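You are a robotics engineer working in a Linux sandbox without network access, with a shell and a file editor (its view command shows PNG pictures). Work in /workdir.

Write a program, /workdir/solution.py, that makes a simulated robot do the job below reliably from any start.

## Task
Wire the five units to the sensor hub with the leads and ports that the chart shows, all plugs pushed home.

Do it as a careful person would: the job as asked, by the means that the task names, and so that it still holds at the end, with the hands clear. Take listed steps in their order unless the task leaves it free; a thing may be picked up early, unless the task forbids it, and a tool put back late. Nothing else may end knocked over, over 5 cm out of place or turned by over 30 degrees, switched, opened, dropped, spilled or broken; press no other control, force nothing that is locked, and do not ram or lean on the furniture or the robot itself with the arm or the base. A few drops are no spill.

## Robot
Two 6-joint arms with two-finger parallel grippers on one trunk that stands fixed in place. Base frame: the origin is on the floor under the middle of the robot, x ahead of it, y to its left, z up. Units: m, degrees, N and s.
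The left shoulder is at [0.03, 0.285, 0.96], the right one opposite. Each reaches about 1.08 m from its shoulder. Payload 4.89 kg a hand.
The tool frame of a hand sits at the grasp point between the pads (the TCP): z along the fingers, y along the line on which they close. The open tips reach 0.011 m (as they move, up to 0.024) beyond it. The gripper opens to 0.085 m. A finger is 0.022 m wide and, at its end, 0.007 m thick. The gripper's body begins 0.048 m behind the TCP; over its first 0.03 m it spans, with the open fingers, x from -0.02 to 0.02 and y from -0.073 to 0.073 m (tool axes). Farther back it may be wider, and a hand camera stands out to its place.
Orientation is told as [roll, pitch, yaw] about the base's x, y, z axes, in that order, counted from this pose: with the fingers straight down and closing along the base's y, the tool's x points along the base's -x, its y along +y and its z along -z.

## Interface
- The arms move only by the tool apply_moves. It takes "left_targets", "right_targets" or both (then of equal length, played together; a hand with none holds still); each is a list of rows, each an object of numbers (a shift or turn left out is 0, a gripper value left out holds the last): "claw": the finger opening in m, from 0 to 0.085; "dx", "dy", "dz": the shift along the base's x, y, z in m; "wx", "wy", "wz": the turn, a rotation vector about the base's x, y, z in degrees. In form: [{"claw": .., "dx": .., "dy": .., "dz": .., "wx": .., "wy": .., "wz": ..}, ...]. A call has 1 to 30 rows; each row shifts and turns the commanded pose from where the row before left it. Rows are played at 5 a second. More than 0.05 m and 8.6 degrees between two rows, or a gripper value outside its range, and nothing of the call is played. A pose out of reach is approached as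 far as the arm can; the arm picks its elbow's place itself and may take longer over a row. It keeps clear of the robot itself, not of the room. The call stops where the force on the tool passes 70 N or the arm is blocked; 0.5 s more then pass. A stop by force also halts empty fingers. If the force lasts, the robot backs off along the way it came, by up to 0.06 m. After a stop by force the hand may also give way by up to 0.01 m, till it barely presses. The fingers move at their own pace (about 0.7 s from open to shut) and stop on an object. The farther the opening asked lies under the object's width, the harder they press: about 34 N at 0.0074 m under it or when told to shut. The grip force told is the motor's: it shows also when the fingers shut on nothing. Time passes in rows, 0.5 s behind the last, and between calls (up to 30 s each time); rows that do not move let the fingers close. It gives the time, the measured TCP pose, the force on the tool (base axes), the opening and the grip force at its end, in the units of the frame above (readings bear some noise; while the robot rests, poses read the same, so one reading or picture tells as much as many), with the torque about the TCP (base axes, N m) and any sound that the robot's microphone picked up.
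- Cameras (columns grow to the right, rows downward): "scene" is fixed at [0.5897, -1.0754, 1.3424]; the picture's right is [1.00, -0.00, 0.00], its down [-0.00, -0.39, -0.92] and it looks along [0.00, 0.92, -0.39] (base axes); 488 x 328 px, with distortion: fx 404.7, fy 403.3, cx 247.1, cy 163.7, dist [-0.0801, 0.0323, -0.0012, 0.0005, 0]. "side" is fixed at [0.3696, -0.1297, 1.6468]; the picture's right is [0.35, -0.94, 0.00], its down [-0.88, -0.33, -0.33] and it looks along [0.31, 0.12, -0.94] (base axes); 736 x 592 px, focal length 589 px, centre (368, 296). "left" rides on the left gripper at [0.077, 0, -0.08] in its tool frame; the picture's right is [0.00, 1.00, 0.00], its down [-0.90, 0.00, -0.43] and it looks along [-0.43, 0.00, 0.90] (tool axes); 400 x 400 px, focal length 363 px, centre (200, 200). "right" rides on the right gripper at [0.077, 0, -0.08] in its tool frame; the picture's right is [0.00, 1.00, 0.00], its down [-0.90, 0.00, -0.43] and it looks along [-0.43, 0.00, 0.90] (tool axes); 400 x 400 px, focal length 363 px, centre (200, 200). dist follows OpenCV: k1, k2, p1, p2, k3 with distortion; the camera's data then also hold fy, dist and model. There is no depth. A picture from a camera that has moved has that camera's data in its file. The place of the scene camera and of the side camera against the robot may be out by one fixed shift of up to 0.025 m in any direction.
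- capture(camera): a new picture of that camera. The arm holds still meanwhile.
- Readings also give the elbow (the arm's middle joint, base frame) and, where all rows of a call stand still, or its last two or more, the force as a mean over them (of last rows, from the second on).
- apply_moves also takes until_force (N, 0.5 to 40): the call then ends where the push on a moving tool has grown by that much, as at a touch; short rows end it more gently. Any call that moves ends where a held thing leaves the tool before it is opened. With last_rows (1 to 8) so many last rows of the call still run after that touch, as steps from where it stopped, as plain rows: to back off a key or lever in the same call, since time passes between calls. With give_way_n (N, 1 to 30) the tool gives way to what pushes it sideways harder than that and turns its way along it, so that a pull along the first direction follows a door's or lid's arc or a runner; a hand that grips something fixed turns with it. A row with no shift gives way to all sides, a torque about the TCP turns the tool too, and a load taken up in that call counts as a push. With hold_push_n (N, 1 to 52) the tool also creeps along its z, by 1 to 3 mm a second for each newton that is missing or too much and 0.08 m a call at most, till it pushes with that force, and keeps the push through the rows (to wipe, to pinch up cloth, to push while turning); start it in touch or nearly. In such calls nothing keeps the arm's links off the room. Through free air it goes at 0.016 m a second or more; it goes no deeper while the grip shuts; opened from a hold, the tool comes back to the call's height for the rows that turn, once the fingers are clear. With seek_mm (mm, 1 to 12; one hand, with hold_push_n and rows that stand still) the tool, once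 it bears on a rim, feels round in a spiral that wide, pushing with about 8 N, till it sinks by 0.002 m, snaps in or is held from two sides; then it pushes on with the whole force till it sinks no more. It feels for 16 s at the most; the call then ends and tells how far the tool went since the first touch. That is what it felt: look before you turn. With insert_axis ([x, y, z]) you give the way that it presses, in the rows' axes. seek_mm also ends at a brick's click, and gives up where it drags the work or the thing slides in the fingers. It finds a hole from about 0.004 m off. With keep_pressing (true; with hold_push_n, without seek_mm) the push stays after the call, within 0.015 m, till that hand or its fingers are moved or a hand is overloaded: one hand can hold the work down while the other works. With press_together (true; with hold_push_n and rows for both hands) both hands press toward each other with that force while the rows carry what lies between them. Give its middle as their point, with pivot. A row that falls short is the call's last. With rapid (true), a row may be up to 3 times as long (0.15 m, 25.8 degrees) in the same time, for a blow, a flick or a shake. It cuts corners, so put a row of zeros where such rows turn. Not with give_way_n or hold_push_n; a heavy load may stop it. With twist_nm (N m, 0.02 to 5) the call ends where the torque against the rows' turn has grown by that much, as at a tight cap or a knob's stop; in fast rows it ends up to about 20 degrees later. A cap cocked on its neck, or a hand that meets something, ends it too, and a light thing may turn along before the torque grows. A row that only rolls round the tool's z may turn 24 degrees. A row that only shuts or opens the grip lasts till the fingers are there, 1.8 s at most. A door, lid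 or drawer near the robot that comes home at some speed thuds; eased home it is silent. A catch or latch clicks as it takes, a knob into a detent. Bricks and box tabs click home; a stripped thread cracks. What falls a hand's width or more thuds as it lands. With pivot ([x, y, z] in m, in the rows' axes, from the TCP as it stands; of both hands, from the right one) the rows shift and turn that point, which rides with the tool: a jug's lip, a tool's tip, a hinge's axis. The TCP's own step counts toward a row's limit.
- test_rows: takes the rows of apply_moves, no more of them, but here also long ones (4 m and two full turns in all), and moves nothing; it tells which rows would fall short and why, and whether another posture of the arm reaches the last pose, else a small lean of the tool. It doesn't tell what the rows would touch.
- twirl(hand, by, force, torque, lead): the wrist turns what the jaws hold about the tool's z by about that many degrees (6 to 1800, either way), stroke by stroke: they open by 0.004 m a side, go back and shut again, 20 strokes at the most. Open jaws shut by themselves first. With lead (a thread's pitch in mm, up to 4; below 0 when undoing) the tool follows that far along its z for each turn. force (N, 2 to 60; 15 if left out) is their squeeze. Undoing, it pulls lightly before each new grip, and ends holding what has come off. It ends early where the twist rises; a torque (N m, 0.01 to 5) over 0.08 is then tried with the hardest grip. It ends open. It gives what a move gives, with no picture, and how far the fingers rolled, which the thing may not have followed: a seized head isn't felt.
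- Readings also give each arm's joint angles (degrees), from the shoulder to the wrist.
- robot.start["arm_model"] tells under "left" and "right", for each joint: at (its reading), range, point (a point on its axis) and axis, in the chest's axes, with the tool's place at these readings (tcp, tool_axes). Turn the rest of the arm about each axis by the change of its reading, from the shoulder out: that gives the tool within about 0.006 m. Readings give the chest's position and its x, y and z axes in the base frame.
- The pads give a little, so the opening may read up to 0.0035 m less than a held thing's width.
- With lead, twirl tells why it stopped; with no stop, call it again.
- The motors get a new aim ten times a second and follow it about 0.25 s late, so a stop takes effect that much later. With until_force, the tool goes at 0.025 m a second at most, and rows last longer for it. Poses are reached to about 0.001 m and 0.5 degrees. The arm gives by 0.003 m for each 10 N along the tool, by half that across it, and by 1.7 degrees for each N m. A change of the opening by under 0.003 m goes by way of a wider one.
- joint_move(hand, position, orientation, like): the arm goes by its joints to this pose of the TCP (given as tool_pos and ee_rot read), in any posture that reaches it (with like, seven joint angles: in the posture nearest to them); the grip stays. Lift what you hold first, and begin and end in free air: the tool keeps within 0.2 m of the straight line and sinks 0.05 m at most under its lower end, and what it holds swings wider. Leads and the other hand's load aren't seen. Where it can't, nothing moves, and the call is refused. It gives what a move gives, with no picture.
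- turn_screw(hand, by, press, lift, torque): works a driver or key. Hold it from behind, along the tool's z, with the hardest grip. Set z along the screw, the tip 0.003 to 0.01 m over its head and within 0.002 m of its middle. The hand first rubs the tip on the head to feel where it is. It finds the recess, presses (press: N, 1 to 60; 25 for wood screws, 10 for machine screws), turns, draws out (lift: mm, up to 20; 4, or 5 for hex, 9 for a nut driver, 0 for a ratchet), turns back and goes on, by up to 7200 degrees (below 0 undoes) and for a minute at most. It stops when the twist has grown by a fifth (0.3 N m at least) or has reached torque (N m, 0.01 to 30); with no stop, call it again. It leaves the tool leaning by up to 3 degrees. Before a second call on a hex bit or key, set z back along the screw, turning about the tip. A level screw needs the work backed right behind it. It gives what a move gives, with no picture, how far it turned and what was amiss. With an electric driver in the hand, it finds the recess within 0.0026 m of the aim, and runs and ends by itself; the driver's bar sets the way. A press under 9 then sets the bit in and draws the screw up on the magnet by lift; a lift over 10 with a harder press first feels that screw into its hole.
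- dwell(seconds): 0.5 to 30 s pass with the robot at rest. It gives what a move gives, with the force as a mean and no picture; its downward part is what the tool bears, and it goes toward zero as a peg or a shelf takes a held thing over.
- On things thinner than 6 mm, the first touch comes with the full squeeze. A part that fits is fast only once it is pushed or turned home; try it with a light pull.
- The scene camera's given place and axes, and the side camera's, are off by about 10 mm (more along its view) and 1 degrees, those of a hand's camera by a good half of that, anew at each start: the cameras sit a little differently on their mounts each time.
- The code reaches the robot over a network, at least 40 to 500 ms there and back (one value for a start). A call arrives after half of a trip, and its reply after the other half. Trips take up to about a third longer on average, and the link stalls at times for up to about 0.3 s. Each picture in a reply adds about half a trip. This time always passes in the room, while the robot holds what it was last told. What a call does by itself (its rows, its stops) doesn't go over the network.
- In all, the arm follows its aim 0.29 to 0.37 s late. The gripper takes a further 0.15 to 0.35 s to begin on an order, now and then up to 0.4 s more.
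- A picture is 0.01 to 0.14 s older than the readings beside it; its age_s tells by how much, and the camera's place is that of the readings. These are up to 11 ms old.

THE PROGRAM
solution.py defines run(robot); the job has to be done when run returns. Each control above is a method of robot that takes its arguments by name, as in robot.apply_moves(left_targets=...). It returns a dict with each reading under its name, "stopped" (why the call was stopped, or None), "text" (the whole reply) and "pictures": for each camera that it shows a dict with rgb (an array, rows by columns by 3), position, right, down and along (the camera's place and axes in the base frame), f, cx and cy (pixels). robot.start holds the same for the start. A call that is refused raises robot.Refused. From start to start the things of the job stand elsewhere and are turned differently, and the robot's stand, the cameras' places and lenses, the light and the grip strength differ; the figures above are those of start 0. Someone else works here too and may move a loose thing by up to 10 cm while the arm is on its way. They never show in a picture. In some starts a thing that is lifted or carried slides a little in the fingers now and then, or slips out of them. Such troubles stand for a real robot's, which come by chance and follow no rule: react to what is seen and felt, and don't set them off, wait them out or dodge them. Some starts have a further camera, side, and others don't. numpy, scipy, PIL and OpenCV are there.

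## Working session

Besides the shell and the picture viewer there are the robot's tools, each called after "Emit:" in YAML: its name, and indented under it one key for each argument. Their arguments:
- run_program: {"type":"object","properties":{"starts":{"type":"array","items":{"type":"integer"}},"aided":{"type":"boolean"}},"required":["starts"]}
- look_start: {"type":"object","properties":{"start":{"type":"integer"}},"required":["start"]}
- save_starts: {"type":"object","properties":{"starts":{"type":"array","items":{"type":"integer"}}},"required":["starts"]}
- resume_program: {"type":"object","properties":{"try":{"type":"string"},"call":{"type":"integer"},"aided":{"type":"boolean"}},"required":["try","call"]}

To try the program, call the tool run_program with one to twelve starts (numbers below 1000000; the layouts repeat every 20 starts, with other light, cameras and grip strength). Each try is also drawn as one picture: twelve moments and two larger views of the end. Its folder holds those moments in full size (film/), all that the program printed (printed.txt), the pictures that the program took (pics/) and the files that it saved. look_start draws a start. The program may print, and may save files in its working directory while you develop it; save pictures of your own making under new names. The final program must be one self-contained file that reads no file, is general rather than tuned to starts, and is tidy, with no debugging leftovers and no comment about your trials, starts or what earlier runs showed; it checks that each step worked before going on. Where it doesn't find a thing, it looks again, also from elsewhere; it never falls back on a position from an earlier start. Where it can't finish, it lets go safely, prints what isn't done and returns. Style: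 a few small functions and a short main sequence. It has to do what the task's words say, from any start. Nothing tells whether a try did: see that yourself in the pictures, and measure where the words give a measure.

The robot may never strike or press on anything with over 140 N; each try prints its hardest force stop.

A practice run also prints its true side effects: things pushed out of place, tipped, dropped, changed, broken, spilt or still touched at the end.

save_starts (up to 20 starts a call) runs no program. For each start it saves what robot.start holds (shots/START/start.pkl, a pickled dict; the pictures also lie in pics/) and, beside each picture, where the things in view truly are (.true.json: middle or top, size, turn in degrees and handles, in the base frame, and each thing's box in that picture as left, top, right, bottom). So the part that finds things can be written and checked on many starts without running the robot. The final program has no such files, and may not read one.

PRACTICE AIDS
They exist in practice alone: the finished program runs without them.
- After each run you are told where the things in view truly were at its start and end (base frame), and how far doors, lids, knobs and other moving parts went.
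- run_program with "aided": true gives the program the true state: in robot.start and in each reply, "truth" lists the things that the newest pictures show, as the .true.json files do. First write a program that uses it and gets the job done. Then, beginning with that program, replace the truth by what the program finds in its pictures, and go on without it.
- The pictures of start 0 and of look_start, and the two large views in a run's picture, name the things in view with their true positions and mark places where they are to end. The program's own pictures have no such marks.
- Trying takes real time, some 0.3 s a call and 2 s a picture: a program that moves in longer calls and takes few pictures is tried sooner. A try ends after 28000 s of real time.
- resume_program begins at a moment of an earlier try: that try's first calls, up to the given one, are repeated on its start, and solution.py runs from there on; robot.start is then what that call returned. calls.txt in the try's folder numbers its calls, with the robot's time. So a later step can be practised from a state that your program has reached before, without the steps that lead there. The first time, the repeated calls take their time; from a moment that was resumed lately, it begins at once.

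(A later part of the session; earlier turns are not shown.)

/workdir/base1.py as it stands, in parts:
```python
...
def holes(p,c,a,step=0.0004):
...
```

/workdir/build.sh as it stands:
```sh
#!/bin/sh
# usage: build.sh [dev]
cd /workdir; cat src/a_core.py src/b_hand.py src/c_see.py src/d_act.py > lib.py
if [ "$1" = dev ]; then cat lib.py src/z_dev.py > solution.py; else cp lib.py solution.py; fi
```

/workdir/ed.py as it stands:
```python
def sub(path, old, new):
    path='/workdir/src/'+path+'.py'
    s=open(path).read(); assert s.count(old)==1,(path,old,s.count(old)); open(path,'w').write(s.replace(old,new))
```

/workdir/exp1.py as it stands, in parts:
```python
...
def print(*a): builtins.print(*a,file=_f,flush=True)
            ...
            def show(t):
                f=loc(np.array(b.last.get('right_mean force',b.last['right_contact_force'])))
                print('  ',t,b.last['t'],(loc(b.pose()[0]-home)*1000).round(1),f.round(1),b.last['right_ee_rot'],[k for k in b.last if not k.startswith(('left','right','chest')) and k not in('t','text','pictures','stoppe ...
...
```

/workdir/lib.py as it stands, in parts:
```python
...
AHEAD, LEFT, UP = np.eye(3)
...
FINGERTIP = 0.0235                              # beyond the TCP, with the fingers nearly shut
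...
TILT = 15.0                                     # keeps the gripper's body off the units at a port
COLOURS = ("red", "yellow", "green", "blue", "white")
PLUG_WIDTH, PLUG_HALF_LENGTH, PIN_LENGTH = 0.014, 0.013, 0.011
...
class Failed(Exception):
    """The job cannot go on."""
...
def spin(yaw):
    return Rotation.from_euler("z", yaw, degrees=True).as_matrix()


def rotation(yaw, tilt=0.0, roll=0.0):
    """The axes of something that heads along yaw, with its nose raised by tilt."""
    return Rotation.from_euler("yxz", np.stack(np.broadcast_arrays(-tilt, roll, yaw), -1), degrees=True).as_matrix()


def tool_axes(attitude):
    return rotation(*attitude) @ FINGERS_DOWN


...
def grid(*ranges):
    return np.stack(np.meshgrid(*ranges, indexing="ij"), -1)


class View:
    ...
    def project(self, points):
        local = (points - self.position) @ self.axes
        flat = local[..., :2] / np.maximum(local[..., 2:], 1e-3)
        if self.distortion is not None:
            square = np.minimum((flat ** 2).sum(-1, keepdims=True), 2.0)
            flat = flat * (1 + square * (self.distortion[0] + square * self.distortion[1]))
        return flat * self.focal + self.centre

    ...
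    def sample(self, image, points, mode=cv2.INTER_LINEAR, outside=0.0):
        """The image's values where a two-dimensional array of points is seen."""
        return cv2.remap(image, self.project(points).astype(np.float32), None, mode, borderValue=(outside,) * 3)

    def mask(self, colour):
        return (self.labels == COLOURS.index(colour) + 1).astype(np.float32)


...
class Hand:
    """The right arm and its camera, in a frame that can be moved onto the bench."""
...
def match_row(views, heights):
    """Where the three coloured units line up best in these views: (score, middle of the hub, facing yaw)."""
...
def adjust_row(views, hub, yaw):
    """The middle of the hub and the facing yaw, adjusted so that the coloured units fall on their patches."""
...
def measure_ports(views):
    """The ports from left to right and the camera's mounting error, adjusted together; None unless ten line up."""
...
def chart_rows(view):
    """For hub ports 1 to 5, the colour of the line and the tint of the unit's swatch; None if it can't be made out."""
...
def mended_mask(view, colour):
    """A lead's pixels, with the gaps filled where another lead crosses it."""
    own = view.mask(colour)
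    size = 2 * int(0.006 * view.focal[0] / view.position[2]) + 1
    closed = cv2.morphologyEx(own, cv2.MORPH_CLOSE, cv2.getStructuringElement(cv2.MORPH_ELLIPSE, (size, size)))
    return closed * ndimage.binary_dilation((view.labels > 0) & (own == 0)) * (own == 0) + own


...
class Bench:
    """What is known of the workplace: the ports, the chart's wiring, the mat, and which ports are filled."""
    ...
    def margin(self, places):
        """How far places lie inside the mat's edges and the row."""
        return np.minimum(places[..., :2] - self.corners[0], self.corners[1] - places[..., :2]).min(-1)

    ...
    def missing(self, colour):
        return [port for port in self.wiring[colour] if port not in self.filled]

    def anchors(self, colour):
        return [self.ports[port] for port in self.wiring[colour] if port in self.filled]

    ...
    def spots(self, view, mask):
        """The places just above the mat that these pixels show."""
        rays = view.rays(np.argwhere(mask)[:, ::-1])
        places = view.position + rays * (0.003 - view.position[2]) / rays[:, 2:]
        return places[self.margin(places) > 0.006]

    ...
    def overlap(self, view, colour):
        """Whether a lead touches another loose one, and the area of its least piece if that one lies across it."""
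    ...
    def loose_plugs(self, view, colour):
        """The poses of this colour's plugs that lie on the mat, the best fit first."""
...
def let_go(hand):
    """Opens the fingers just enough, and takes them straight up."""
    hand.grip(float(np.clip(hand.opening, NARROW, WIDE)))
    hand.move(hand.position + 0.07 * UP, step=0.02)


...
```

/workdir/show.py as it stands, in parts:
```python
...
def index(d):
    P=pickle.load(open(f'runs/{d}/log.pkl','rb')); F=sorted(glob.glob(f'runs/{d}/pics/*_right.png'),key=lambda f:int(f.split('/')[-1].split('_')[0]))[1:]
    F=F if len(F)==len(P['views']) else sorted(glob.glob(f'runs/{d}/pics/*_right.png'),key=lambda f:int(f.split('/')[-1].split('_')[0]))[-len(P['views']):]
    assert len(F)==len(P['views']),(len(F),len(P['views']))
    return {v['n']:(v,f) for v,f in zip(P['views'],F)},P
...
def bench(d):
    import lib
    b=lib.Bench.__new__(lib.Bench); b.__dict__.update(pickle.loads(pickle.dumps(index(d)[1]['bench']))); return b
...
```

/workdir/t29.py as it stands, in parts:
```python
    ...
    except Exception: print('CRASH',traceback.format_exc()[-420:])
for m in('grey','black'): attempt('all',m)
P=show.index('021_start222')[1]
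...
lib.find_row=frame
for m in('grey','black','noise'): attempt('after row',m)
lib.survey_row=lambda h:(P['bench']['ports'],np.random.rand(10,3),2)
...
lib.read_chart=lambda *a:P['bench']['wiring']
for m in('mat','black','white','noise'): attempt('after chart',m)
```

```bash
cd /workdir && python3 - <<'E'
from ed import sub
sub('c_see','''        self.corners = np.array([[xs.min()''','''        if not (len(xs) and len(ys)):
            raise Failed("the mat was not found")
        self.corners = np.array([[xs.min()''')
sub('d_act','''    hand = Hand(robot)
    try:''','''    hand, bench = Hand(robot), None
    try:''')
sub('d_act','''        if bench.unfinished():
            print("Not done: these leads are not plugged in at both ends:", ", ".join(bench.unfinished()))
    except (Failed, robot.Refused) as reason:
        let_go(hand)
        print("Not done: the wiring is unfinished, since", reason)''','''    except (Failed, robot.Refused) as reason:
        let_go(hand)
        print("Stopped, since", reason)
    unfinished = bench.unfinished() if bench else COLOURS
    if unfinished:
        print("Not done: these leads are not plugged in at both ends:", ", ".join(unfinished))''')
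sub('b_hand','''        tilt, roll, yaw = Rotation.from_euler("xyz", self.reply["right_ee_rot"], degrees=True).as_euler("yxz", degrees=True)
''','''        turned = Rotation.from_euler("xyz", self.reply["right_ee_rot"], degrees=True)
        tilt, roll, yaw = turned.as_euler("yxz", degrees=True)
''')
sub('b_hand','''        maps = {place: cv2.blur(sum(v.sample(m[place].astype(np.float32), plane) for v, m in zip(views, masks)) ** 2, (5, 5))
                for place in masks[0]}
''','''        votes = {place: sum(view.sample(mask[place].astype(np.float32), plane) for view, mask in zip(views, masks))
                 for place in masks[0]}
        maps = {place: cv2.blur(count ** 2, (5, 5)) for place, count in votes.items()}
''')
sub('b_hand','''    row = least_squares(lambda row: np.concatenate([view.project(row[:3] + place * spin(row[3]) @ LEFT) - centre
                                                    for view, place, centre in patches]), np.r_[hub, yaw], loss="soft_l1").x
    return row[:3], row[3]
''','''
    def misfit(row):
        return np.concatenate([view.project(row[:3] + place * spin(row[3]) @ LEFT) - centre
                               for view, place, centre in patches])

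    best = least_squares(misfit, np.r_[hub, yaw], loss="soft_l1").x
    return best[:3], best[3]
''')
sub('b_hand','''        return np.concatenate([mounted[k].project(holes[i]) - pixel for i, k, pixel in sightings] + [unknowns[:6] / 0.03])
''','''        offsets = [mounted[k].project(holes[i]) - pixel for i, k, pixel in sightings]
        return np.concatenate(offsets + [unknowns[:6] / 0.03])
''')
sub('b_hand','''    return [COLOURS[k] for k in leads], np.array([np.median(row[12:-12, swatch - 5:swatch + 6], (0, 1)) for row in rows])
''','''    swatches = np.array([np.median(row[12:-12, swatch - 5:swatch + 6], (0, 1)) for row in rows])
    return [COLOURS[k] for k in leads], swatches
''')
sub('b_hand','''            return {lead: sorted((hub + k, units[unit])) for lead, k, unit in zip(leads, *linear_sum_assignment(unlike ** 2))}
''','''            matches = linear_sum_assignment(unlike ** 2)
            return {lead: sorted((hub + k, units[unit])) for lead, k, unit in zip(leads, *matches)}
''')
sub('c_see','''        changes = change + grid(*[np.linspace(-s, s, 2 * round(s / d) + 1) for s, d in zip(spans, steps)]).reshape(-1, 5)
''','''        ranges = [np.linspace(-s, s, 2 * round(s / d) + 1) for s, d in zip(spans, steps)]
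        changes = change + grid(*ranges).reshape(-1, 5)
''')
sub('c_see','''        others, wired = (sum((masks[c] for c in masks if bool(self.missing(c)) == loose), nothing) for loose in (True, False))
''','''        others = sum((masks[c] for c in masks if self.missing(c)), nothing)
        wired = sum((masks[c] for c in masks if not self.missing(c)), nothing)
''')
sub('c_see','''        bulk = ndimage.gaussian_filter(view.sample(mended_mask(view, colour), ground), 2.5) * (self.margin(ground) > 0.004)
''','''        bulk = ndimage.gaussian_filter(view.sample(mended_mask(view, colour), ground), 2.5)
        bulk[self.margin(ground) <= 0.004] = 0
''')
sub('c_see','''        taken = [anchor - out * AHEAD for anchor in self.anchors(colour) for out in (PLUG_HALF_LENGTH, 2 * PLUG_HALF_LENGTH)]
''','''        taken = [anchor - halves * PLUG_HALF_LENGTH * AHEAD for anchor in self.anchors(colour) for halves in (1, 2)]
''')
sub('d_act','''        ahead, _, above = (seen[:3] - self.hand.position - FINGERTIP * tool_axes(self.hand.attitude)[:, 2]) @ rotation(*seen[3:])
        return contrast > 0.45 and abs(self.level_tilt - TILT - 4) < 15 and -0.001 < ahead < 0.012 and -0.003 < above < 0.014
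''','''        tips = self.hand.position + FINGERTIP * tool_axes(self.hand.attitude)[:, 2]
        ahead, _, above = (seen[:3] - tips) @ rotation(*seen[3:])
        well_placed = -0.001 < ahead < 0.012 and -0.003 < above < 0.014
        return contrast > 0.45 and abs(self.level_tilt - TILT - 4) < 15 and well_placed
''')
sub('d_act','''        touches, free_end = bench.overlap(max(views, key=lambda view: len(bench.spots(view, view.mask(colour)))), colour)
''','''        best = max(views, key=lambda view: len(bench.spots(view, view.mask(colour))))
        touches, free_end = bench.overlap(best, colour)
''')
E
./build.sh dev; awk 'length>120' lib.py; sed -i "s/^for m in('grey','black'): attempt('all',m)/attempt('all','grey')/; s/for m in('grey','black','noise')/for m in('grey',)/; s/for m in('mat','black','white','noise')/for m in('noise',)/" t29.py; timeout 500 python3 t29.py 2>&1 | cut -c1-200
cat > t30.py <<'E'
# the tidied code must give the same numbers as the version before
import show,lib,numpy as np,importlib.util,pickle
open('/tmp/old.py','w').write(''.join(open(f'src_021/{n}.py').read() for n in('a_core','b_hand','c_see','d_act')))
sp=importlib.util.spec_from_file_location('old','/tmp/old.py'); old=importlib.util.module_from_spec(sp); sp.loader.exec_module(old)
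d='021_start226'; idx=show.index(d)[0]; ns=sorted(idx)
def same(a,b): return pickle.dumps(a)==pickle.dumps(b) or str(a)==str(b)
V=[show.view(d,n) for n in ns[:2]]
print(same(old.match_row(V,[.74,.76]),lib.match_row(V,[.74,.76])), end=' '); _,h,y=lib.match_row(V,[.74,.76]); print(same(old.adjust_row(V,h,y),lib.adjust_row(V,h,y)))
V=[show.view(d,n) for n in ns[2:14]]; print(same(old.measure_ports(V),lib.measure_ports(V)), same(old.chart_rows(show.view(d,ns[14])),lib.chart_rows(show.view(d,ns[14]))), lib.chart_rows(show.view(d,ns[14]))[0])
b=show.bench(d); o=old.Bench.__new__(old.Bench); o.__dict__=b.__dict__
for n,f in((44,set()),(116,{4}),(208,{4,1,5})):
    b.filled=f; v=show.view(d,n)
    print([same(o.overlap(v,c),b.overlap(v,c)) and same(o.loose_plugs(v,c),b.loose_plugs(v,c)) for c in lib.COLOURS])
E
python3 t30.py
```

```text
all grey: Stopped, since the hub and its units were not found
Not done: these leads are not plugged in at both ends: red, yellow, green, blue, white
after row grey: Stopped, since the ten ports were not found
Not done: these leads are not plugged in at both ends: red, yellow, green, blue, white
after survey grey: Stopped, since the chart could not be read
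Not done: these leads are not plugged in at both ends: red, yellow, green, blue, white
after chart noise: Stopped, since the mat was not found
Not done: these leads are not plugged in at both ends: red, yellow, green, blue, white
True True
True True ['yellow', 'green', 'blue', 'red', 'white']
[True, True, True, True, True]
[True, True, True, True, True]
[True, True, True, True, True]
```

```bash
cd /workdir && ./build.sh dev && cp -r src src_022
```

```text
(no output)
```

Emit:
run_program:
  starts: [221,238,240,244,247,246,269,272,333,353,255,241]

```text
start 221: the program ran to its end; ended at 776 s after 400 calls; force stops 0; side effects: none; picture: runs/022_start221/film.png
truly, at the start (base frame, m): green lead middle [0.43, 0.086, 0.744]; green plug middle [0.497, 0.177, 0.747], turned -45.0 degrees; green plug middle [0.522, 0.127, 0.747], turned -48.0 degrees; red lead middle [0.443, 0.013, 0.744]; red plug middle [0.526, 0.061, 0.748], turned -81.0 degrees; red plug middle [0.559, 0.023, 0.747], turned -73.0 degrees; white lead middle [0.738, -0.279, 0.743]; white plug middle [0.801, -0.192, 0.747], turned -50.0 degrees; white plug middle [0.836, -0.233, 0.747], turned -50.0 degrees; blue lead middle [0.752, -0.176, 0.743]; blue plug middle [0.813, -0.088, 0.747], turned -49.0 degrees; blue plug middle [0.848, -0.129, 0.747], turned -49.0 degrees; yellow lead middle [0.666, -0.132, 0.743]; yellow plug middle [0.672, -0.026, 0.747], turned -18.0 degrees; yellow plug middle [0.724, -0.043, 0.747], turned -18.0 degrees; wiring chart middle [0.865, 0.186, 0.873], turned -45.0 degrees
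truly, at the end (base frame, m): green lead middle [0.54, 0.094, 0.762]; green plug middle [0.54, 0.226, 0.78], turned -45.0 degrees; green plug middle [0.67, 0.095, 0.78], turned -45.0 degrees; red lead middle [0.591, 0.043, 0.76]; red plug middle [0.593, 0.172, 0.78], turned -45.0 degrees; red plug middle [0.721, 0.045, 0.78], turned -45.0 degrees; white lead middle [0.765, -0.122, 0.763]; white plug middle [0.747, 0.019, 0.78], turned -45.0 degrees; white plug middle [0.904, -0.139, 0.78], turned -45.0 degrees; blue lead middle [0.714, -0.068, 0.759]; blue plug middle [0.696, 0.07, 0.78], turned -45.0 degrees; blue plug middle [0.851, -0.086, 0.78], turned -45.0 degrees; yellow lead middle [0.66, -0.017, 0.764]; yellow plug middle [0.645, 0.121, 0.78], turned -45.0 degrees; yellow plug middle [0.798, -0.033, 0.78], turned -45.0 degrees

start 238: the program ran to its end; ended at 723 s after 343 calls; force stops 0; side effects: none; picture: runs/022_start238/film.png
truly, at the start (base frame, m): green lead middle [0.454, -0.193, 0.743]; green plug middle [0.49, -0.093, 0.747], turned -37.0 degrees; green plug middle [0.555, -0.139, 0.747], turned -51.0 degrees; red lead middle [0.553, -0.136, 0.744]; red plug middle [0.574, -0.031, 0.747], turned -26.0 degrees; red plug middle [0.619, -0.052, 0.747], turned -23.0 degrees; white lead middle [0.738, -0.417, 0.743]; white plug middle [0.759, -0.311, 0.747], turned -25.0 degrees; white plug middle [0.808, -0.335, 0.747], turned -25.0 degrees; blue lead middle [0.635, -0.254, 0.743]; blue plug middle [0.724, -0.199, 0.747], turned -72.0 degrees; blue plug middle [0.743, -0.249, 0.747], turned -73.0 degrees; yellow lead middle [0.577, -0.212, 0.744]; yellow plug middle [0.657, -0.134, 0.747], turned -55.0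 degrees; yellow plug middle [0.67, -0.176, 0.747], turned -52.0 degrees
truly, at the end (base frame, m): green lead middle [0.54, -0.047, 0.76]; green plug middle [0.54, 0.084, 0.78], turned -45.0 degrees; green plug middle [0.67, -0.046, 0.78], turned -45.0 degrees; red lead middle [0.591, -0.099, 0.76]; red plug middle [0.593, 0.031, 0.78], turned -45.0 degrees; red plug middle [0.721, -0.097, 0.78], turned -45.0 degrees; white lead middle [0.765, -0.263, 0.762]; white plug middle [0.747, -0.122, 0.78], turned -45.0 degrees; white plug middle [0.904, -0.28, 0.78], turned -45.0 degrees; blue lead middle [0.713, -0.209, 0.762]; blue plug middle [0.696, -0.071, 0.78], turned -45.0 degrees; blue plug middle [0.851, -0.227, 0.78], turned -45.0 degrees; yellow lead middle [0.66, -0.158, 0.762]; yellow plug middle [0.645, -0.02, 0.78], turned -44.0 degrees; yellow plug middle [0.798, -0.174, 0.78], turned -45.0 degrees

start 240: the program ran to its end; ended at 721 s after 375 calls; force stops 0; side effects: none; picture: runs/022_start240/film.png
truly, at the start (base frame, m): green lead middle [0.422, 0.099, 0.743]; green plug middle [0.498, 0.175, 0.747], turned -59.0 degrees; green plug middle [0.525, 0.128, 0.747], turned -59.0 degrees; red lead middle [0.529, 0.006, 0.744]; red plug middle [0.573, 0.113, 0.747], turned -31.0 degrees; red plug middle [0.598, 0.073, 0.748], turned -26.0 degrees; white lead middle [0.778, -0.264, 0.743]; white plug middle [0.797, -0.158, 0.747], turned -24.0 degrees; white plug middle [0.846, -0.18, 0.747], turned -24.0 degrees; blue lead middle [0.621, -0.13, 0.743]; blue plug middle [0.707, -0.066, 0.747], turned -68.0 degrees; blue plug middle [0.727, -0.116, 0.747], turned -68.0 degrees; yellow lead middle [0.605,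 -0.015, 0.744]; yellow plug middle [0.682, 0.058, 0.747], turned -60.0 degrees; yellow plug middle [0.709, 0.012, 0.747], turned -62.0 degrees; wiring chart middle [0.895, 0.218, 0.873], turned -46.0 degrees
truly, at the end (base frame, m): green lead middle [0.575, 0.129, 0.762]; green plug middle [0.576, 0.261, 0.78], turned -45.0 degrees; green plug middle [0.706, 0.131, 0.78], turned -45.0 degrees; red lead middle [0.628, 0.074, 0.761]; red plug middle [0.629, 0.206, 0.78], turned -40.0 degrees; red plug middle [0.756, 0.08, 0.78], turned -48.0 degrees; white lead middle [0.8, -0.086, 0.764]; white plug middle [0.782, 0.054, 0.78], turned -45.0 degrees; white plug middle [0.94, -0.103, 0.78], turned -45.0 degrees; blue lead middle [0.749, -0.032, 0.76]; blue plug middle [0.731, 0.105, 0.78], turned -45.0 degrees; blue plug middle [0.887, -0.05, 0.78], turned -45.0 degrees; yellow lead middle [0.696, 0.018, 0.765]; yellow plug middle [0.68, 0.156, 0.781], turned -44.0 degrees; yellow plug middle [0.834, 0.003, 0.78], turned -45.0 degrees

start 244: the program ran to its end; ended at 631 s after 327 calls; force stops 0; side effects: none; picture: runs/022_start244/film.png
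truly, at the start (base frame, m): green lead middle [0.418, 0.073, 0.743]; green plug middle [0.492, 0.15, 0.747], turned -58.0 degrees; green plug middle [0.521, 0.104, 0.747], turned -58.0 degrees; red lead middle [0.521, -0.048, 0.744]; red plug middle [0.54, 0.058, 0.747], turned -24.0 degrees; red plug middle [0.584, 0.037, 0.747], turned -22.0 degrees; white lead middle [0.697, -0.31, 0.743]; white plug middle [0.715, -0.204, 0.747], turned -24.0 degrees; white plug middle [0.764, -0.226, 0.747], turned -24.0 degrees; blue lead middle [0.718, -0.16, 0.743]; blue plug middle [0.765, -0.083, 0.747], turned -24.0 degrees; blue plug middle [0.815, -0.105, 0.747], turned -24.0 degrees; yellow lead middle [0.573, -0.061, 0.744]; yellow plug middle [0.647, 0.016, 0.747], turned -59.0 degrees; yellow plug middle [0.675, -0.03, 0.747], turned -58.0 degrees; wiring chart middle [0.862, 0.185, 0.873], turned -42.0 degrees
truly, at the end (base frame, m): green lead middle [0.539, 0.094, 0.762]; green plug middle [0.54, 0.226, 0.78], turned -45.0 degrees; green plug middle [0.671, 0.095, 0.78], turned -45.0 degrees; red lead middle [0.593, 0.039, 0.76]; red plug middle [0.594, 0.171, 0.78], turned -41.0 degrees; red plug middle [0.721, 0.045, 0.78], turned -48.0 degrees; white lead middle [0.766, -0.121, 0.76]; white plug middle [0.747, 0.019, 0.78], turned -45.0 degrees; white plug middle [0.904, -0.139, 0.78], turned -45.0 degrees; blue lead middle [0.708, -0.061, 0.766]; blue plug middle [0.696, 0.07, 0.78], turned -45.0 degrees; blue plug middle [0.851, -0.086, 0.78], turned -45.0 degrees; yellow lead middle [0.659, -0.016, 0.765]; yellow plug middle [0.645, 0.121, 0.78], turned -45.0 degrees; yellow plug middle [0.798, -0.033, 0.78], turned -45.0 degrees

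start 247: the program ran to its end; ended at 757 s after 375 calls; force stops 0; side effects: none; picture: runs/022_start247/film.png
truly, at the start (base frame, m): green lead middle [0.457, 0.162, 0.743]; green plug middle [0.529, 0.241, 0.747], turned -57.0 degrees; green plug middle [0.559, 0.196, 0.747], turned -57.0 degrees; red lead middle [0.546, 0.009, 0.744]; red plug middle [0.563, 0.12, 0.747], turned -22.0 degrees; red plug middle [0.607, 0.089, 0.747], turned -18.0 degrees; white lead middle [0.802, -0.271, 0.743]; white plug middle [0.827, -0.167, 0.747], turned -28.0 degrees; white plug middle [0.875, -0.192, 0.747], turned -28.0 degrees; blue lead middle [0.688, -0.093, 0.743]; blue plug middle [0.76, -0.014, 0.747], turned -57.0 degrees; blue plug middle [0.789, -0.059, 0.747], turned -57.0 degrees; yellow lead middle [0.63, -0.006, 0.744]; yellow plug middle [0.705, 0.07, 0.747], turned -57.0 degrees; yellow plug middle [0.733, 0.024, 0.747], turned -61.0 degrees
truly, at the end (base frame, m): green lead middle [0.575, 0.13, 0.76]; green plug middle [0.576, 0.261, 0.78], turned -45.0 degrees; green plug middle [0.706, 0.131, 0.78], turned -45.0 degrees; red lead middle [0.628, 0.076, 0.761]; red plug middle [0.629, 0.208, 0.78], turned -45.0 degrees; red plug middle [0.757, 0.08, 0.78], turned -45.0 degrees; white lead middle [0.801, -0.086, 0.763]; white plug middle [0.782, 0.054, 0.78], turned -45.0 degrees; white plug middle [0.94, -0.103, 0.78], turned -45.0 degrees; blue lead middle [0.748, -0.032, 0.762]; blue plug middle [0.731, 0.105, 0.78], turned -45.0 degrees; blue plug middle [0.887, -0.05, 0.78], turned -45.0 degrees; yellow lead middle [0.696, 0.018, 0.759]; yellow plug middle [0.681, 0.155, 0.78], turned -41.0 degrees; yellow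 plug middle [0.833, 0.003, 0.78], turned -46.0 degrees

start 246: the program ran to its end; ended at 1043 s after 442 calls; force stops 0; side effects: none; picture: runs/022_start246/film.png
truly, at the start (base frame, m): green lead middle [0.434, 0.033, 0.743]; green plug middle [0.508, 0.112, 0.747], turned -57.0 degrees; green plug middle [0.537, 0.066, 0.747], turned -57.0 degrees; red lead middle [0.515, -0.058, 0.743]; red plug middle [0.592, 0.017, 0.747], turned -60.0 degrees; red plug middle [0.619, -0.03, 0.747], turned -60.0 degrees; white lead middle [0.686, -0.286, 0.743]; white plug middle [0.777, -0.229, 0.747], turned -72.0 degrees; white plug middle [0.793, -0.28, 0.747], turned -72.0 degrees; blue lead middle [0.728, -0.226, 0.749]; blue plug middle [0.759, -0.126, 0.747], turned -31.0 degrees; blue plug middle [0.805, -0.154, 0.747], turned -31.0 degrees; yellow lead middle [0.642, -0.15, 0.743]; yellow plug middle [0.681, -0.05, 0.747], turned -36.0 degrees; yellow plug middle [0.725, -0.082, 0.747], turned -36.0 degrees; wiring chart middle [0.858, 0.111, 0.873], turned -44.0 degrees
truly, at the end (base frame, m): green lead middle [0.54, 0.023, 0.761]; green plug middle [0.54, 0.155, 0.779], turned -45.0 degrees; green plug middle [0.67, 0.025, 0.78], turned -45.0 degrees; red lead middle [0.592, -0.029, 0.759]; red plug middle [0.593, 0.102, 0.78], turned -45.0 degrees; red plug middle [0.721, -0.026, 0.779], turned -45.0 degrees; white lead middle [0.765, -0.192, 0.763]; white plug middle [0.747, -0.052, 0.78], turned -45.0 degrees; white plug middle [0.905, -0.209, 0.78], turned -45.0 degrees; blue lead middle [0.742, -0.116, 0.764]; blue plug middle [0.696, -0.001, 0.78], turned -44.0 degrees; blue plug middle [0.851, -0.156,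 0.78], turned 135.0 degrees; yellow lead middle [0.66, -0.088, 0.762]; yellow plug middle [0.645, 0.05, 0.78], turned -45.0 degrees; yellow plug middle [0.798, -0.103, 0.78], turned -45.0 degrees

start 269: the program ran to its end; ended at 625 s after 335 calls; force stops 0; side effects: none; picture: runs/022_start269/film.png
truly, at the start (base frame, m): green lead middle [0.466, 0.031, 0.743]; green plug middle [0.476, 0.138, 0.747], turned -20.0 degrees; green plug middle [0.527, 0.119, 0.747], turned -20.0 degrees; red lead middle [0.565, -0.012, 0.743]; red plug middle [0.604, 0.088, 0.747], turned -36.0 degrees; red plug middle [0.648, 0.057, 0.747], turned -36.0 degrees; white lead middle [0.763, -0.172, 0.744]; white plug middle [0.855, -0.113, 0.747], turned -71.0 degrees; white plug middle [0.86, -0.15, 0.747], turned -58.0 degrees; blue lead middle [0.736, -0.107, 0.744]; blue plug middle [0.773, -0.001, 0.747], turned -33.0 degrees; blue plug middle [0.819, -0.044, 0.747], turned -36.0 degrees; yellow lead middle [0.621, -0.081, 0.743]; yellow plug middle [0.691, 0.001, 0.747], turned -55.0 degrees; yellow plug middle [0.721, -0.043, 0.747], turned -53.0 degrees; wiring chart middle [0.9, 0.221, 0.873], turned -45.0 degrees
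truly, at the end (base frame, m): green lead middle [0.575, 0.13, 0.76]; green plug middle [0.576, 0.261, 0.78], turned -45.0 degrees; green plug middle [0.706, 0.131, 0.78], turned -45.0 degrees; red lead middle [0.626, 0.078, 0.762]; red plug middle [0.629, 0.208, 0.78], turned -45.0 degrees; red plug middle [0.757, 0.08, 0.78], turned -45.0 degrees; white lead middle [0.8, -0.086, 0.764]; white plug middle [0.782, 0.054, 0.78], turned -45.0 degrees; white plug middle [0.94, -0.103, 0.78], turned -45.0 degrees; blue lead middle [0.751, -0.034, 0.76]; blue plug middle [0.732, 0.105, 0.78], turned -43.0 degrees; blue plug middle [0.887, -0.05, 0.78], turned -45.0 degrees; yellow lead middle [0.696, 0.018, 0.762]; yellow plug middle [0.68, 0.156, 0.78], turned -45.0 degrees; yellow plug middle [0.834, 0.003, 0.78], turned -46.0 degrees

start 272: the program ran to its end; ended at 756 s after 403 calls; force stops 0; side effects: none; picture: runs/022_start272/film.png
truly, at the start (base frame, m): green lead middle [0.406, 0.023, 0.744]; green plug middle [0.473, 0.108, 0.747], turned -54.0 degrees; green plug middle [0.505, 0.063, 0.747], turned -51.0 degrees; red lead middle [0.48, 0.008, 0.743]; red plug middle [0.575, 0.057, 0.747], turned -77.0 degrees; red plug middle [0.587, 0.004, 0.747], turned -77.0 degrees; white lead middle [0.603, -0.242, 0.742]; white plug middle [0.681, -0.168, 0.748], turned -61.0 degrees; white plug middle [0.707, -0.216, 0.747], turned -61.0 degrees; blue lead middle [0.679, -0.18, 0.751]; blue plug middle [0.719, -0.109, 0.747], turned -19.0 degrees; blue plug middle [0.77, -0.128, 0.747], turned -20.0 degrees; yellow lead middle [0.606, -0.056, 0.743]; yellow plug middle [0.632, 0.05, 0.747], turned -34.0 degrees; yellow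 plug middle [0.677, 0.02, 0.747], turned -34.0 degrees; wiring chart middle [0.865, 0.186, 0.873], turned -45.0 degrees
truly, at the end (base frame, m): green lead middle [0.54, 0.095, 0.76]; green plug middle [0.54, 0.226, 0.78], turned -45.0 degrees; green plug middle [0.67, 0.095, 0.78], turned -45.0 degrees; red lead middle [0.591, 0.042, 0.76]; red plug middle [0.593, 0.172, 0.78], turned -45.0 degrees; red plug middle [0.721, 0.044, 0.779], turned -45.0 degrees; white lead middle [0.763, -0.12, 0.76]; white plug middle [0.747, 0.019, 0.78], turned -44.0 degrees; white plug middle [0.903, -0.138, 0.78], turned -49.0 degrees; blue lead middle [0.711, -0.062, 0.769]; blue plug middle [0.696, 0.07, 0.779], turned -45.0 degrees; blue plug middle [0.851, -0.086, 0.78], turned -45.0 degrees; yellow lead middle [0.662, -0.02, 0.765]; yellow plug middle [0.645, 0.121, 0.78], turned -45.0 degrees; yellow plug middle [0.798, -0.033, 0.78], turned -45.0 degrees

start 333: the program ran to its end; ended at 810 s after 353 calls; force stops 0; side effects: none; picture: runs/022_start333/film.png
truly, at the start (base frame, m): green lead middle [0.5, 0.035, 0.746]; green plug middle [0.489, 0.141, 0.747], turned -9.0 degrees; green plug middle [0.547, 0.134, 0.748], turned -14.0 degrees; red lead middle [0.514, 0.051, 0.76]; red plug middle [0.594, 0.114, 0.747], turned -98.0 degrees; red plug middle [0.619, 0.068, 0.748], turned 8.0 degrees; white lead middle [0.846, -0.222, 0.743]; white plug middle [0.859, -0.115, 0.747], turned -22.0 degrees; white plug middle [0.909, -0.135, 0.747], turned -22.0 degrees; blue lead middle [0.724, -0.187, 0.743]; blue plug middle [0.732, -0.081, 0.747], turned -19.0 degrees; blue plug middle [0.783, -0.099, 0.747], turned -19.0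 degrees; yellow lead middle [0.686, -0.072, 0.743]; yellow plug middle [0.72, 0.029, 0.747], turned -34.0 degrees; yellow plug middle [0.765, -0.001, 0.747], turned -34.0 degrees
truly, at the end (base frame, m): green lead middle [0.575, 0.13, 0.76]; green plug middle [0.576, 0.261, 0.78], turned -45.0 degrees; green plug middle [0.706, 0.131, 0.78], turned -45.0 degrees; red lead middle [0.628, 0.075, 0.769]; red plug middle [0.629, 0.208, 0.78], turned 165.0 degrees; red plug middle [0.756, 0.08, 0.781], turned 94.0 degrees; white lead middle [0.8, -0.087, 0.766]; white plug middle [0.782, 0.054, 0.78], turned -45.0 degrees; white plug middle [0.94, -0.103, 0.78], turned -45.0 degrees; blue lead middle [0.747, -0.033, 0.768]; blue plug middle [0.731, 0.105, 0.78], turned -45.0 degrees; blue plug middle [0.887, -0.05, 0.78], turned -45.0 degrees; yellow lead middle [0.696, 0.019, 0.759]; yellow plug middle [0.68, 0.156, 0.78], turned -45.0 degrees; yellow plug middle [0.834, 0.003, 0.78], turned -45.0 degrees

start 353: the program ran to its end; ended at 705 s after 334 calls; force stops 0; side effects: none; picture: runs/022_start353/film.png
truly, at the start (base frame, m): green lead middle [0.5, 0.035, 0.746]; green plug middle [0.489, 0.141, 0.747], turned -9.0 degrees; green plug middle [0.547, 0.134, 0.748], turned -14.0 degrees; red lead middle [0.514, 0.051, 0.76]; red plug middle [0.594, 0.114, 0.747], turned -98.0 degrees; red plug middle [0.619, 0.068, 0.748], turned 8.0 degrees; white lead middle [0.846, -0.222, 0.743]; white plug middle [0.859, -0.115, 0.747], turned -22.0 degrees; white plug middle [0.909, -0.135, 0.747], turned -22.0 degrees; blue lead middle [0.724, -0.187, 0.743]; blue plug middle [0.732, -0.081, 0.747], turned -19.0 degrees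; blue plug middle [0.783, -0.099, 0.747], turned -19.0 degrees; yellow lead middle [0.686, -0.072, 0.743]; yellow plug middle [0.72, 0.029, 0.747], turned -34.0 degrees; yellow plug middle [0.765, -0.001, 0.747], turned -34.0 degrees; wiring chart middle [0.9, 0.221, 0.873], turned -45.0 degrees
truly, at the end (base frame, m): green lead middle [0.575, 0.13, 0.761]; green plug middle [0.576, 0.261, 0.78], turned -45.0 degrees; green plug middle [0.706, 0.131, 0.78], turned -45.0 degrees; red lead middle [0.626, 0.077, 0.765]; red plug middle [0.629, 0.208, 0.78], turned -45.0 degrees; red plug middle [0.757, 0.08, 0.78], turned -73.0 degrees; white lead middle [0.8, -0.086, 0.764]; white plug middle [0.782, 0.054, 0.78], turned -45.0 degrees; white plug middle [0.94, -0.103, 0.78], turned -45.0 degrees; blue lead middle [0.748, -0.033, 0.765]; blue plug middle [0.731, 0.105, 0.78], turned -45.0 degrees; blue plug middle [0.887, -0.05, 0.78], turned -45.0 degrees; yellow lead middle [0.697, 0.019, 0.76]; yellow plug middle [0.68, 0.156, 0.78], turned -45.0 degrees; yellow plug middle [0.834, 0.003, 0.78], turned -45.0 degrees

start 255: the program ran to its end; ended at 805 s after 423 calls; force stops 0; side effects: none; picture: runs/022_start255/film.png
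truly, at the start (base frame, m): green lead middle [0.327, 0.061, 0.743]; green plug middle [0.415, 0.121, 0.747], turned -70.0 degrees; green plug middle [0.434, 0.07, 0.747], turned -70.0 degrees; red lead middle [0.387, -0.042, 0.743]; red plug middle [0.471, 0.025, 0.747], turned -66.0 degrees; red plug middle [0.493, -0.025, 0.747], turned -66.0 degrees; white lead middle [0.573, -0.311, 0.743]; white plug middle [0.672, -0.268, 0.747], turned -81.0 degrees; white plug middle [0.68, -0.322, 0.747], turned -81.0 degrees; blue lead middle [0.633, -0.202, 0.743]; blue plug middle [0.675, -0.104, 0.747], turned -38.0 degrees; blue plug middle [0.718, -0.137, 0.747], turned -38.0 degrees; yellow lead middle [0.482, -0.136, 0.743]; yellow plug middle [0.569, -0.073, 0.747], turned -69.0 degrees; yellow plug middle [0.588, -0.124, 0.747], turned -69.0 degrees; wiring chart middle [0.794, 0.115, 0.873], turned -45.0 degrees
truly, at the end (base frame, m): green lead middle [0.469, 0.024, 0.762]; green plug middle [0.47, 0.155, 0.78], turned -45.0 degrees; green plug middle [0.6, 0.025, 0.78], turned -45.0 degrees; red lead middle [0.52, -0.028, 0.761]; red plug middle [0.522, 0.101, 0.781], turned -45.0 degrees; red plug middle [0.651, -0.026, 0.78], turned -45.0 degrees; white lead middle [0.695, -0.192, 0.76]; white plug middle [0.676, -0.052, 0.78], turned -45.0 degrees; white plug middle [0.834, -0.209, 0.78], turned -45.0 degrees; blue lead middle [0.642, -0.14, 0.767]; blue plug middle [0.625, -0.001, 0.78], turned -45.0 degrees; blue plug middle [0.78, -0.157, 0.781], turned -45.0 degrees; yellow lead middle [0.589, -0.088, 0.765]; yellow plug middle [0.574, 0.05, 0.78], turned -45.0 degrees; yellow plug middle [0.728, -0.103, 0.78], turned -45.0 degrees

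start 241: the program ran to its end; ended at 763 s after 391 calls; force stops 0; side effects: none; picture: runs/022_start241/film.png
truly, at the start (base frame, m): green lead middle [0.43, 0.086, 0.744]; green plug middle [0.497, 0.177, 0.747], turned -45.0 degrees; green plug middle [0.522, 0.127, 0.747], turned -48.0 degrees; red lead middle [0.443, 0.013, 0.744]; red plug middle [0.526, 0.061, 0.748], turned -81.0 degrees; red plug middle [0.559, 0.023, 0.747], turned -73.0 degrees; white lead middle [0.738, -0.279, 0.743]; white plug middle [0.801, -0.192, 0.747], turned -50.0 degrees; white plug middle [0.836, -0.233, 0.747], turned -50.0 degrees; blue lead middle [0.752, -0.176, 0.743]; blue plug middle [0.813, -0.088, 0.747], turned -49.0 degrees; blue plug middle [0.848, -0.129, 0.747], turned -49.0 degrees; yellow lead middle [0.666, -0.132, 0.743]; yellow plug middle [0.672, -0.026, 0.747], turned -18.0 degrees; yellow plug middle [0.724, -0.043, 0.747], turned -18.0 degrees; wiring chart middle [0.865, 0.186, 0.873], turned -45.0 degrees
truly, at the end (base frame, m): green lead middle [0.536, 0.099, 0.762]; green plug middle [0.54, 0.225, 0.78], turned -44.0 degrees; green plug middle [0.67, 0.095, 0.779], turned -45.0 degrees; red lead middle [0.591, 0.042, 0.76]; red plug middle [0.594, 0.172, 0.78], turned -44.0 degrees; red plug middle [0.721, 0.045, 0.78], turned -45.0 degrees; white lead middle [0.765, -0.122, 0.764]; white plug middle [0.747, 0.019, 0.78], turned -45.0 degrees; white plug middle [0.905, -0.139, 0.78], turned -45.0 degrees; blue lead middle [0.714, -0.068, 0.76]; blue plug middle [0.696, 0.07, 0.78], turned -45.0 degrees; blue plug middle [0.851, -0.086, 0.78], turned -45.0 degrees; yellow lead middle [0.66, -0.017, 0.764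]; yellow plug middle [0.645, 0.121, 0.78], turned -45.0 degrees; yellow plug middle [0.798, -0.032, 0.78], turned -45.0 degrees
```

```bash
cd /workdir && python3 summ.py 022 && cat runs/022_*/printed.txt | head; diff -rq src src_022; tail -3 solution.py | cut -c1-100
```

```text
022_start221 | BLUE: P@45 t crowded C8@70 h s1 C4@88 h | RED: C1@112 h s1 C5@133 h | GREEN: s1 haul_in@164 P@164 t P@182 t P@204 t F2 crowded C0@223 h s1 C3@243 h | YELLOW: P@264 t C2@286 h s1 C7@305 h | WHITE: P@322 t C9@342 h s1 C6@363 h | INSPECT@377 ok END 775.9 n=10
022_start238 | GREEN: C0@44 h s1 C3@62 h | RED: P@82 t P@100 t C1@120 h s1 C5@137 h | YELLOW: P@158 t crowded C2@181 h s1 C7@200 h | BLUE: P@220 t C8@240 h s1 C4@257 h | WHITE: P@272 t C9@292 h s1 C6@309 h | INSPECT@322 ok END 722.9 n=10
022_start240 S | BLUE: P@42 t C4@62 h s1 C8@80 h | YELLOW: crowded crowded | RED: C1@113 h s1 C5@131 h | GREEN: P@150 t C0@172 h s1 C3@189 h | YELLOW: P@208 t P@226 t P@244 t crowded C7@266 h s1 C2@283 h | WHITE: P@301 t C9@321 h s1 C6@339 h | INSPECT@354 ok END 721.1 n=10
022_start241 | BLUE: P@48 t crowded C8@71 h s1 C4@90 h | RED: C1@114 h s1 C5@132 h | GREEN: s1 haul_in@161 P@161 t P@182 P@184 C0@188 h s1 crowded C3@208+15 BADHOLD F2 s1 crowded C3@232+5 h | YELLOW: P@254 t C2@276 h s1 C7@295 h | WHITE: P@313 t C9@335 h s1 C6@353 h | INSPECT@367 ok END 762.6 n=10
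022_start244 | WHITE: C9@46 h s1 crowded C6@64+5 h | RED: C1@87 h s1 C5@104 h | GREEN: P@123 t C0@144 h s1 C3@162 h | YELLOW: P@182 t P@201 t C2@221 h s1 C7@239 h | BLUE: P@254 t C8@275 h s1 C4@292 h | INSPECT@305 ok END 631.2 n=10
022_start246 | BLUE: P@41 t P@60 t P@78 crowded NOGRASP C4@84+50 h s1 C8@102 F1 s1 | RED: P@117 t crowded crowded | BLUE: s1 crowded C8@150+5 F1 s1 P@161 t s1 C8@181 h | RED: crowded crowded P@206 t C1@226 h s1 C5@243 h | YELLOW: P@262 t C2@282 h s1 C7@299 h | GREEN: P@319 t C0@339 h s1 C3@356 h | WHITE: P@371 t C9@391 h s1 C6@408 h | INSPECT@421 ok END 1043.2 n=10
022_start247 | YELLOW: S C2@51 h s1 S C7@69 h | GREEN: P@88 t C0@108 h s1 C3@127 h | RED: P@154 t F2 P@169 t P@189 t C5@210 h s1 C1@229 h | BLUE: P@249 t C4@269 h s1 C8@287 h | WHITE: S P@303 t C9@324 h s1 C6@341 h | INSPECT@354 ok END 757.3 n=10
022_start255 | WHITE: C9@50 h s1 C6@68 h | GREEN: P@90 t P@110 P@112 C0@116 h s1 NOGRASP s1 | RED: P@146 t P@167 t F2 P@182 t C1@204 h SEEK F3 h SEEK F3 h s1 C5@238 h | GREEN: s1 C3@261 h | YELLOW: P@280 t C2@304 h s1 C7@324 h | BLUE: P@341 t C8@363 h SEEK s1 C4@385 h | INSPECT@400 ok END 804.5 n=10
022_start269 | GREEN: P@44 t C0@64 h S s1 C3@85 h | YELLOW: P@106 t crowded C7@128 h s1 C2@145 h | BLUE: S C8@168 h s1 S C4@187 h | RED: P@206 t C1@226 h s1 C5@246 h | WHITE: P@261 t C9@282 h SEEK s1 C6@301 h | INSPECT@314 ok END 625.3 n=10
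022_start272 | WHITE: crowded NOGRASP | GREEN: P@56 t P@74 t C0@95 h SEEK s1 C3@115 h | WHITE: crowded NOGRASP P@145 t C6@165 h s1 C9@182 h | RED: P@202 t C1@222 h s1 C5@239 h | BLUE: P@258 t P@276 t C4@298 h s1 C8@315 h | YELLOW: P@332 t C2@352 h s1 C7@369 h | INSPECT@382 ok END 756.2 n=10
022_start333 S | YELLOW: P@43 t C2@63 h s1 C7@80 h | GREEN: C0@104 h s1 S C3@122 h | RED: P@141 t P@159 P@161 NOGRASP crowded C5@167+45 BADHOLD F2 C1@187 h s1 crowded C5@204+15 h SEEK | BLUE: P@227 t C8@247 h s1 C4@265 h | WHITE: P@281 t C9@301 h s1 C6@319 h | INSPECT@332 ok END 809.7 n=10
022_start353 | YELLOW: P@42 t C7@65 h s1 C2@82 h | GREEN: C0@104 h s1 S C3@122 h | RED: P@142 t P@160 P@162 crowded crowded C5@168+30 h s1 C1@186 h | BLUE: P@207 t C8@228 h s1 C4@245 h | WHITE: S P@261 t C9@281 h s1 C6@299 h | INSPECT@312 ok END 704.7 n=10
    except Exception: _log(_tb.format_exc()); print('CRASH', _tb.format_exc()[-300:])
    b = _S['bench']; _log('END', _S['hand'].reply['t'], _S['n'], b and b.filled)
    _pk.dump(dict(views=_S['views'], bench=b and {k: v for k, v in vars(b).items() if k != 'hand'}, 
```

```bash
cd /workdir && ls runs/022_start255 runs/022_start255/film | head -40; grep -A32 "c204\] connect" runs/022_start255/log.txt | cut -c1-235; echo ...; grep -A24 "c363\] connect" runs/022_start255/log.txt | tail -14 | cut -c1-235; grep -A14 "inspect_ports" runs/022_start255/log.txt | cut -c1-160; grep -A3 "^frame" runs/022_start255/log.txt | cut -c1-300
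```

```text
runs/022_start255:
calls.txt
film
film.png
log.pkl
log.txt
pics
printed.txt
solution.py

runs/022_start255/film:
00_0s.png
01_35s.png
02_77s.png
03_106s.png
04_140s.png
05_196s.png
06_248s.png
07_349s.png
08_437s.png
09_545s.png
10_752s.png
11_805s.png
  [372s c204] connect B red [-0.1931, 0.1292, 0.007, -25.3333, 0.0] 0 1
    [372s c204] take_plug B red [-0.1931, 0.1292, 0.007, -25.3333, 0.0] 0
      mv c207 to [-0.2022, 0.1335, 0.0777] err [ 0.2 -2.2  1.8] att [-25.4  15.3   0.2] F [-0.3  0.7 -0.3] op 0.0232  
      still_there V208 red [-0.1931, 0.1292, 0.007, -25.3333, 0.0] = True
      mv c210 to [-0.2022, 0.1335, 0.0277] err [-1.1  1.8 -1.4] att [-25.3  14.8   0.1] F [0.4 1.6 2.7] op 0.0232  
      grip c211 0.0065 -> 0.0138 24.8 F [-1.3  0.1  4.2]  
    = H
    mv c212 to [-0.204, 0.1343, 0.0996] err [0.1 0.8 0. ] att [-25.3  14.8   0.1] F [ 1.2 -0.2  0.1] op 0.0138  
    [387s c212] insert B H 1
      mv c214 to [-0.067, 0.145, 0.0996] err [ 1.8 -0.8 -0.7] att [-0.1 14.8 -0.1] F [-0.1 -0.5  0.3] op 0.0138  
      mv c215 to [-0.049, 0.145, 0.0595] err [-1.3  0.2  0.5] att [-0.1 14.8 -0.1] F [0.2 0.4 0.6] op 0.0138  
      gripped_plug V216 [-0.0382, 0.1452, 0.0404, -0.0823, 0.0] = ([-0.0345, 0.1451, 0.041, -0.0823, 0.0] 0.8935)
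      recheck H = True
      mv c217 to [-0.0447, 0.145, 0.059] err [-1.2 -0.1 -0.8] att [-0.1 14.8 -0.1] F [ 0.6 -0.9 -1. ] op 0.0138  
      [395s c217] push_home H [-0.013, 0.145, 0.0399, 0.0, 0.0]
        mv c218 to [-0.0207, 0.145, 0.0581] err [-10.9   0.1   1.9] att [-0.  14.9  0.1] F [ 3.7 -0.8  1.3] op 0.0138  stopped in row 7 (right hand): the force on the tool changed by as much as was asked; the 
        seek  stopped in row 5 (right hand): it sank and bears again, or is held from two sides; the commanded pose is now the measured one st axes: [[1.0, 0.0001, 0.0001], [-0.0001, 1.0, 0.0], [-0.0001, 0.0, 1.0]] stopped in row 5 (ri
        mv c220 to [-0.0267, 0.1447, 0.0649] err [0.1 0.  0. ] att [ 1.6  6.  -0.6] F [-0.9 -0.5  0.4] op 0.0138  
      = False
      mv c221 to [-0.0527, 0.145, 0.059] err [ 1.8 -0.7  0.3] att [ 0.1 14.6  0.3] F [ 0.8  0.4 -0.5] op 0.0138  
      gripped_plug V222 [-0.0353, 0.1445, 0.0401, 0.1189, -0.1998] = ([-0.0353, 0.1444, 0.04, 0.1189, -0.1998] 0.9058)
      recheck H = True
      mv c223 to [-0.0447, 0.1451, 0.059] err [-0.3  0.4 -0.9] att [ 0.1 14.9 -0.2] F [0.1 0.5 0.4] op 0.0138  
      [420s c223] push_home H [-0.013, 0.145, 0.0399, 0.0, 0.0]
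        mv c224 to [-0.0207, 0.1455, 0.0581] err [-11.9  -0.2   1. ] att [ 0.1 15.1 -0.2] F [0.8 0.5 3.7] op 0.0138  stopped in row 7 (right hand): the force on the tool changed by as much as was asked; the 
        seek  stopped in row 5 (right hand): it sank and bears again, or is held from two sides; the commanded pose is now the measured one : [[1.0, 0.0001, 0.0001], [-0.0001, 1.0, 0.0001], [-0.0001, -0.0001, 1.0]] stopped in row 5 (ri
        mv c226 to [-0.0258, 0.1466, 0.0636] err [0.3 0.1 0.1] att [-1.1  6.5 -2.3] F [-3.7 -1.7  0.5] op 0.0138  
      = False
      mv c227 to [-0.0527, 0.1451, 0.059] err [ 0.7 -0.  -1.6] att [-0.  14.7  0.1] F [ 0.8  0.1 -0.5] op 0.0138  
      gripped_plug V228 [-0.0363, 0.145, 0.0383, -0.0314, -0.1] = ([-0.0362, 0.145, 0.0383, -0.0314, -0.1] 0.9071)
      recheck H = True
      mv c229 to [-0.0447, 0.1451, 0.059] err [-1.1 -0.2  0.1] att [-0.  14.7  0.1] F [-0.2  0.2  0.1] op 0.0138  
      [440s c229] push_home H [-0.013, 0.145, 0.0399, 0.0, 0.0]
...
      gripped_plug V373 [-0.0366, -0.219, 0.0397, -0.1806, 0.0002] = ([-0.0363, -0.2193, 0.0401, -0.1806, 0.0002] 0.835)
      recheck H = True
      mv c374 to [-0.0388, -0.2196, 0.0599] err [-0.3 -0.9 -0. ] att [ 0.2 14.5 -0.2] F [ 0.  -0.4 -0.3] op 0.0138  
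      [729s c374] push_home H [-0.0129, -0.2199, 0.0401, 0.0, 0.0]
        mv c375 to [-0.0148, -0.2205, 0.0599] err [-17.4   0.6   0.3] att [ 0.3 14.6 -0.1] F [0.6 3.  1.7] op 0.0138  stopped in row 4 (right hand): the force on the tool changed by as much as was asked; the 
        seek snap stopped in row 5 (right hand): it sank and bears again, or is held from two sides; the commanded pose is now the measured one .0, 0.0002, 0.0001], [-0.0002, 1.0, 0.0], [-0.0001, 0.0, 1.0]] heard: snap stopped in row 5
        mv c377 to [-0.0221, -0.2196, 0.0625] err [0.2 0.  0. ] att [-0.6 10.1  0.2] F [-1.5 -0.1  0.5] op 0.0138  
      = True
    = True
    grip c378 0.023 -> 0.0228 0.0 F [-0.1  0.1  0.6]  
  = True
  lying V382 ([-0.0045, -0.2205, 0.007, 2.3333, 0.0] 0.4723)
  lying V382 ([-0.2225, -0.1275, 0.007, 94.6667, 0.0] 0.907)
  lying V382 ([-0.222, -0.1345, 0.007, 94.6667, 0.0] 0.6479)
[779s c400] inspect_ports B
  seated_plug V402 [-0.0131, 0.2201, 0.0399, 0.0, 0.0] = [-0.0131, 0.2204, 0.0399, 1.3333, 0.0]
  seated_plug V404 [-0.013, 0.145, 0.0399, 0.0, 0.0] = [-0.0136, 0.145, 0.0399, 0.0, 0.0]
  seated_plug V406 [-0.0129, 0.072, 0.04, 0.0, 0.0] = [-0.0119, 0.072, 0.04, 0.0, 0.0]
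  seated_plug V408 [-0.0129, 0.036, 0.0399, 0.0, 0.0] = [-0.0133, 0.0363, 0.0399, 0.0, 0.0]
  seated_plug V410 [-0.013, 0.0, 0.04, 0.0, 0.0] = [-0.0134, 0.0, 0.04, 0.0, 0.0]
  seated_plug V412 [-0.013, -0.036, 0.04, 0.0, 0.0] = [-0.013, -0.036, 0.04, 0.0, 0.0]
  seated_plug V414 [-0.0131, -0.072, 0.0401, 0.0, 0.0] = [-0.0135, -0.072, 0.0401, 1.3333, 0.0]
  seated_plug V416 [-0.0129, -0.145, 0.0401, 0.0, 0.0] = [-0.0126, -0.145, 0.0401, 0.0, 0.0]
  seated_plug V419 [-0.0129, -0.2199, 0.0401, 0.0, 0.0] = [-0.0132, -0.2199, 0.0401, 0.0, 0.0]
  seated_plug V421 [-0.0131, -0.2949, 0.0401, 0.0, 0.0] = [-0.0131, -0.2949, 0.0401, 0.0, 0.0]
= None
END 804.5 423 {np.int64(0), np.int64(1), np.int64(2), np.int64(3), np.int64(4), np.int64(5), np.int64(6), np.int64(7), np.int64(8), np.int64(9)}
frame [0.6355 0.0091 0.7397] 44.95673339572054 mount [-0.0024 -0.0015  0.0073 -0.0019 -0.0038 -0.0012] ports [[  -0.059     0.0216    0.1109    0.0565   -0.03     -0.0144   -0.123     0.0895    0.1145   -0.059 ]
 [ 220.0834  145.0487   72.0163   35.9917    0.0173  -36.0018  -72.0235 -144.978  -219.9394 -294.8717]
 [  39.8792   39.9108   39.964    39.9459   39.9649   40.0009   40.1242   40.0867   40.1465   40.1337]] mat [ 0.0232 -0.1535  5.1024] [-0.308 -0.364  0.     0.288] {'red': array([0., 0., 0.]), 'yellow': array([0., 0., 0.]), 'green': array([0., 0., 0.]), 'blue': array([0., 0., 0.]), 'white': array([0
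overlap B V42 yellow = (False inf)
```

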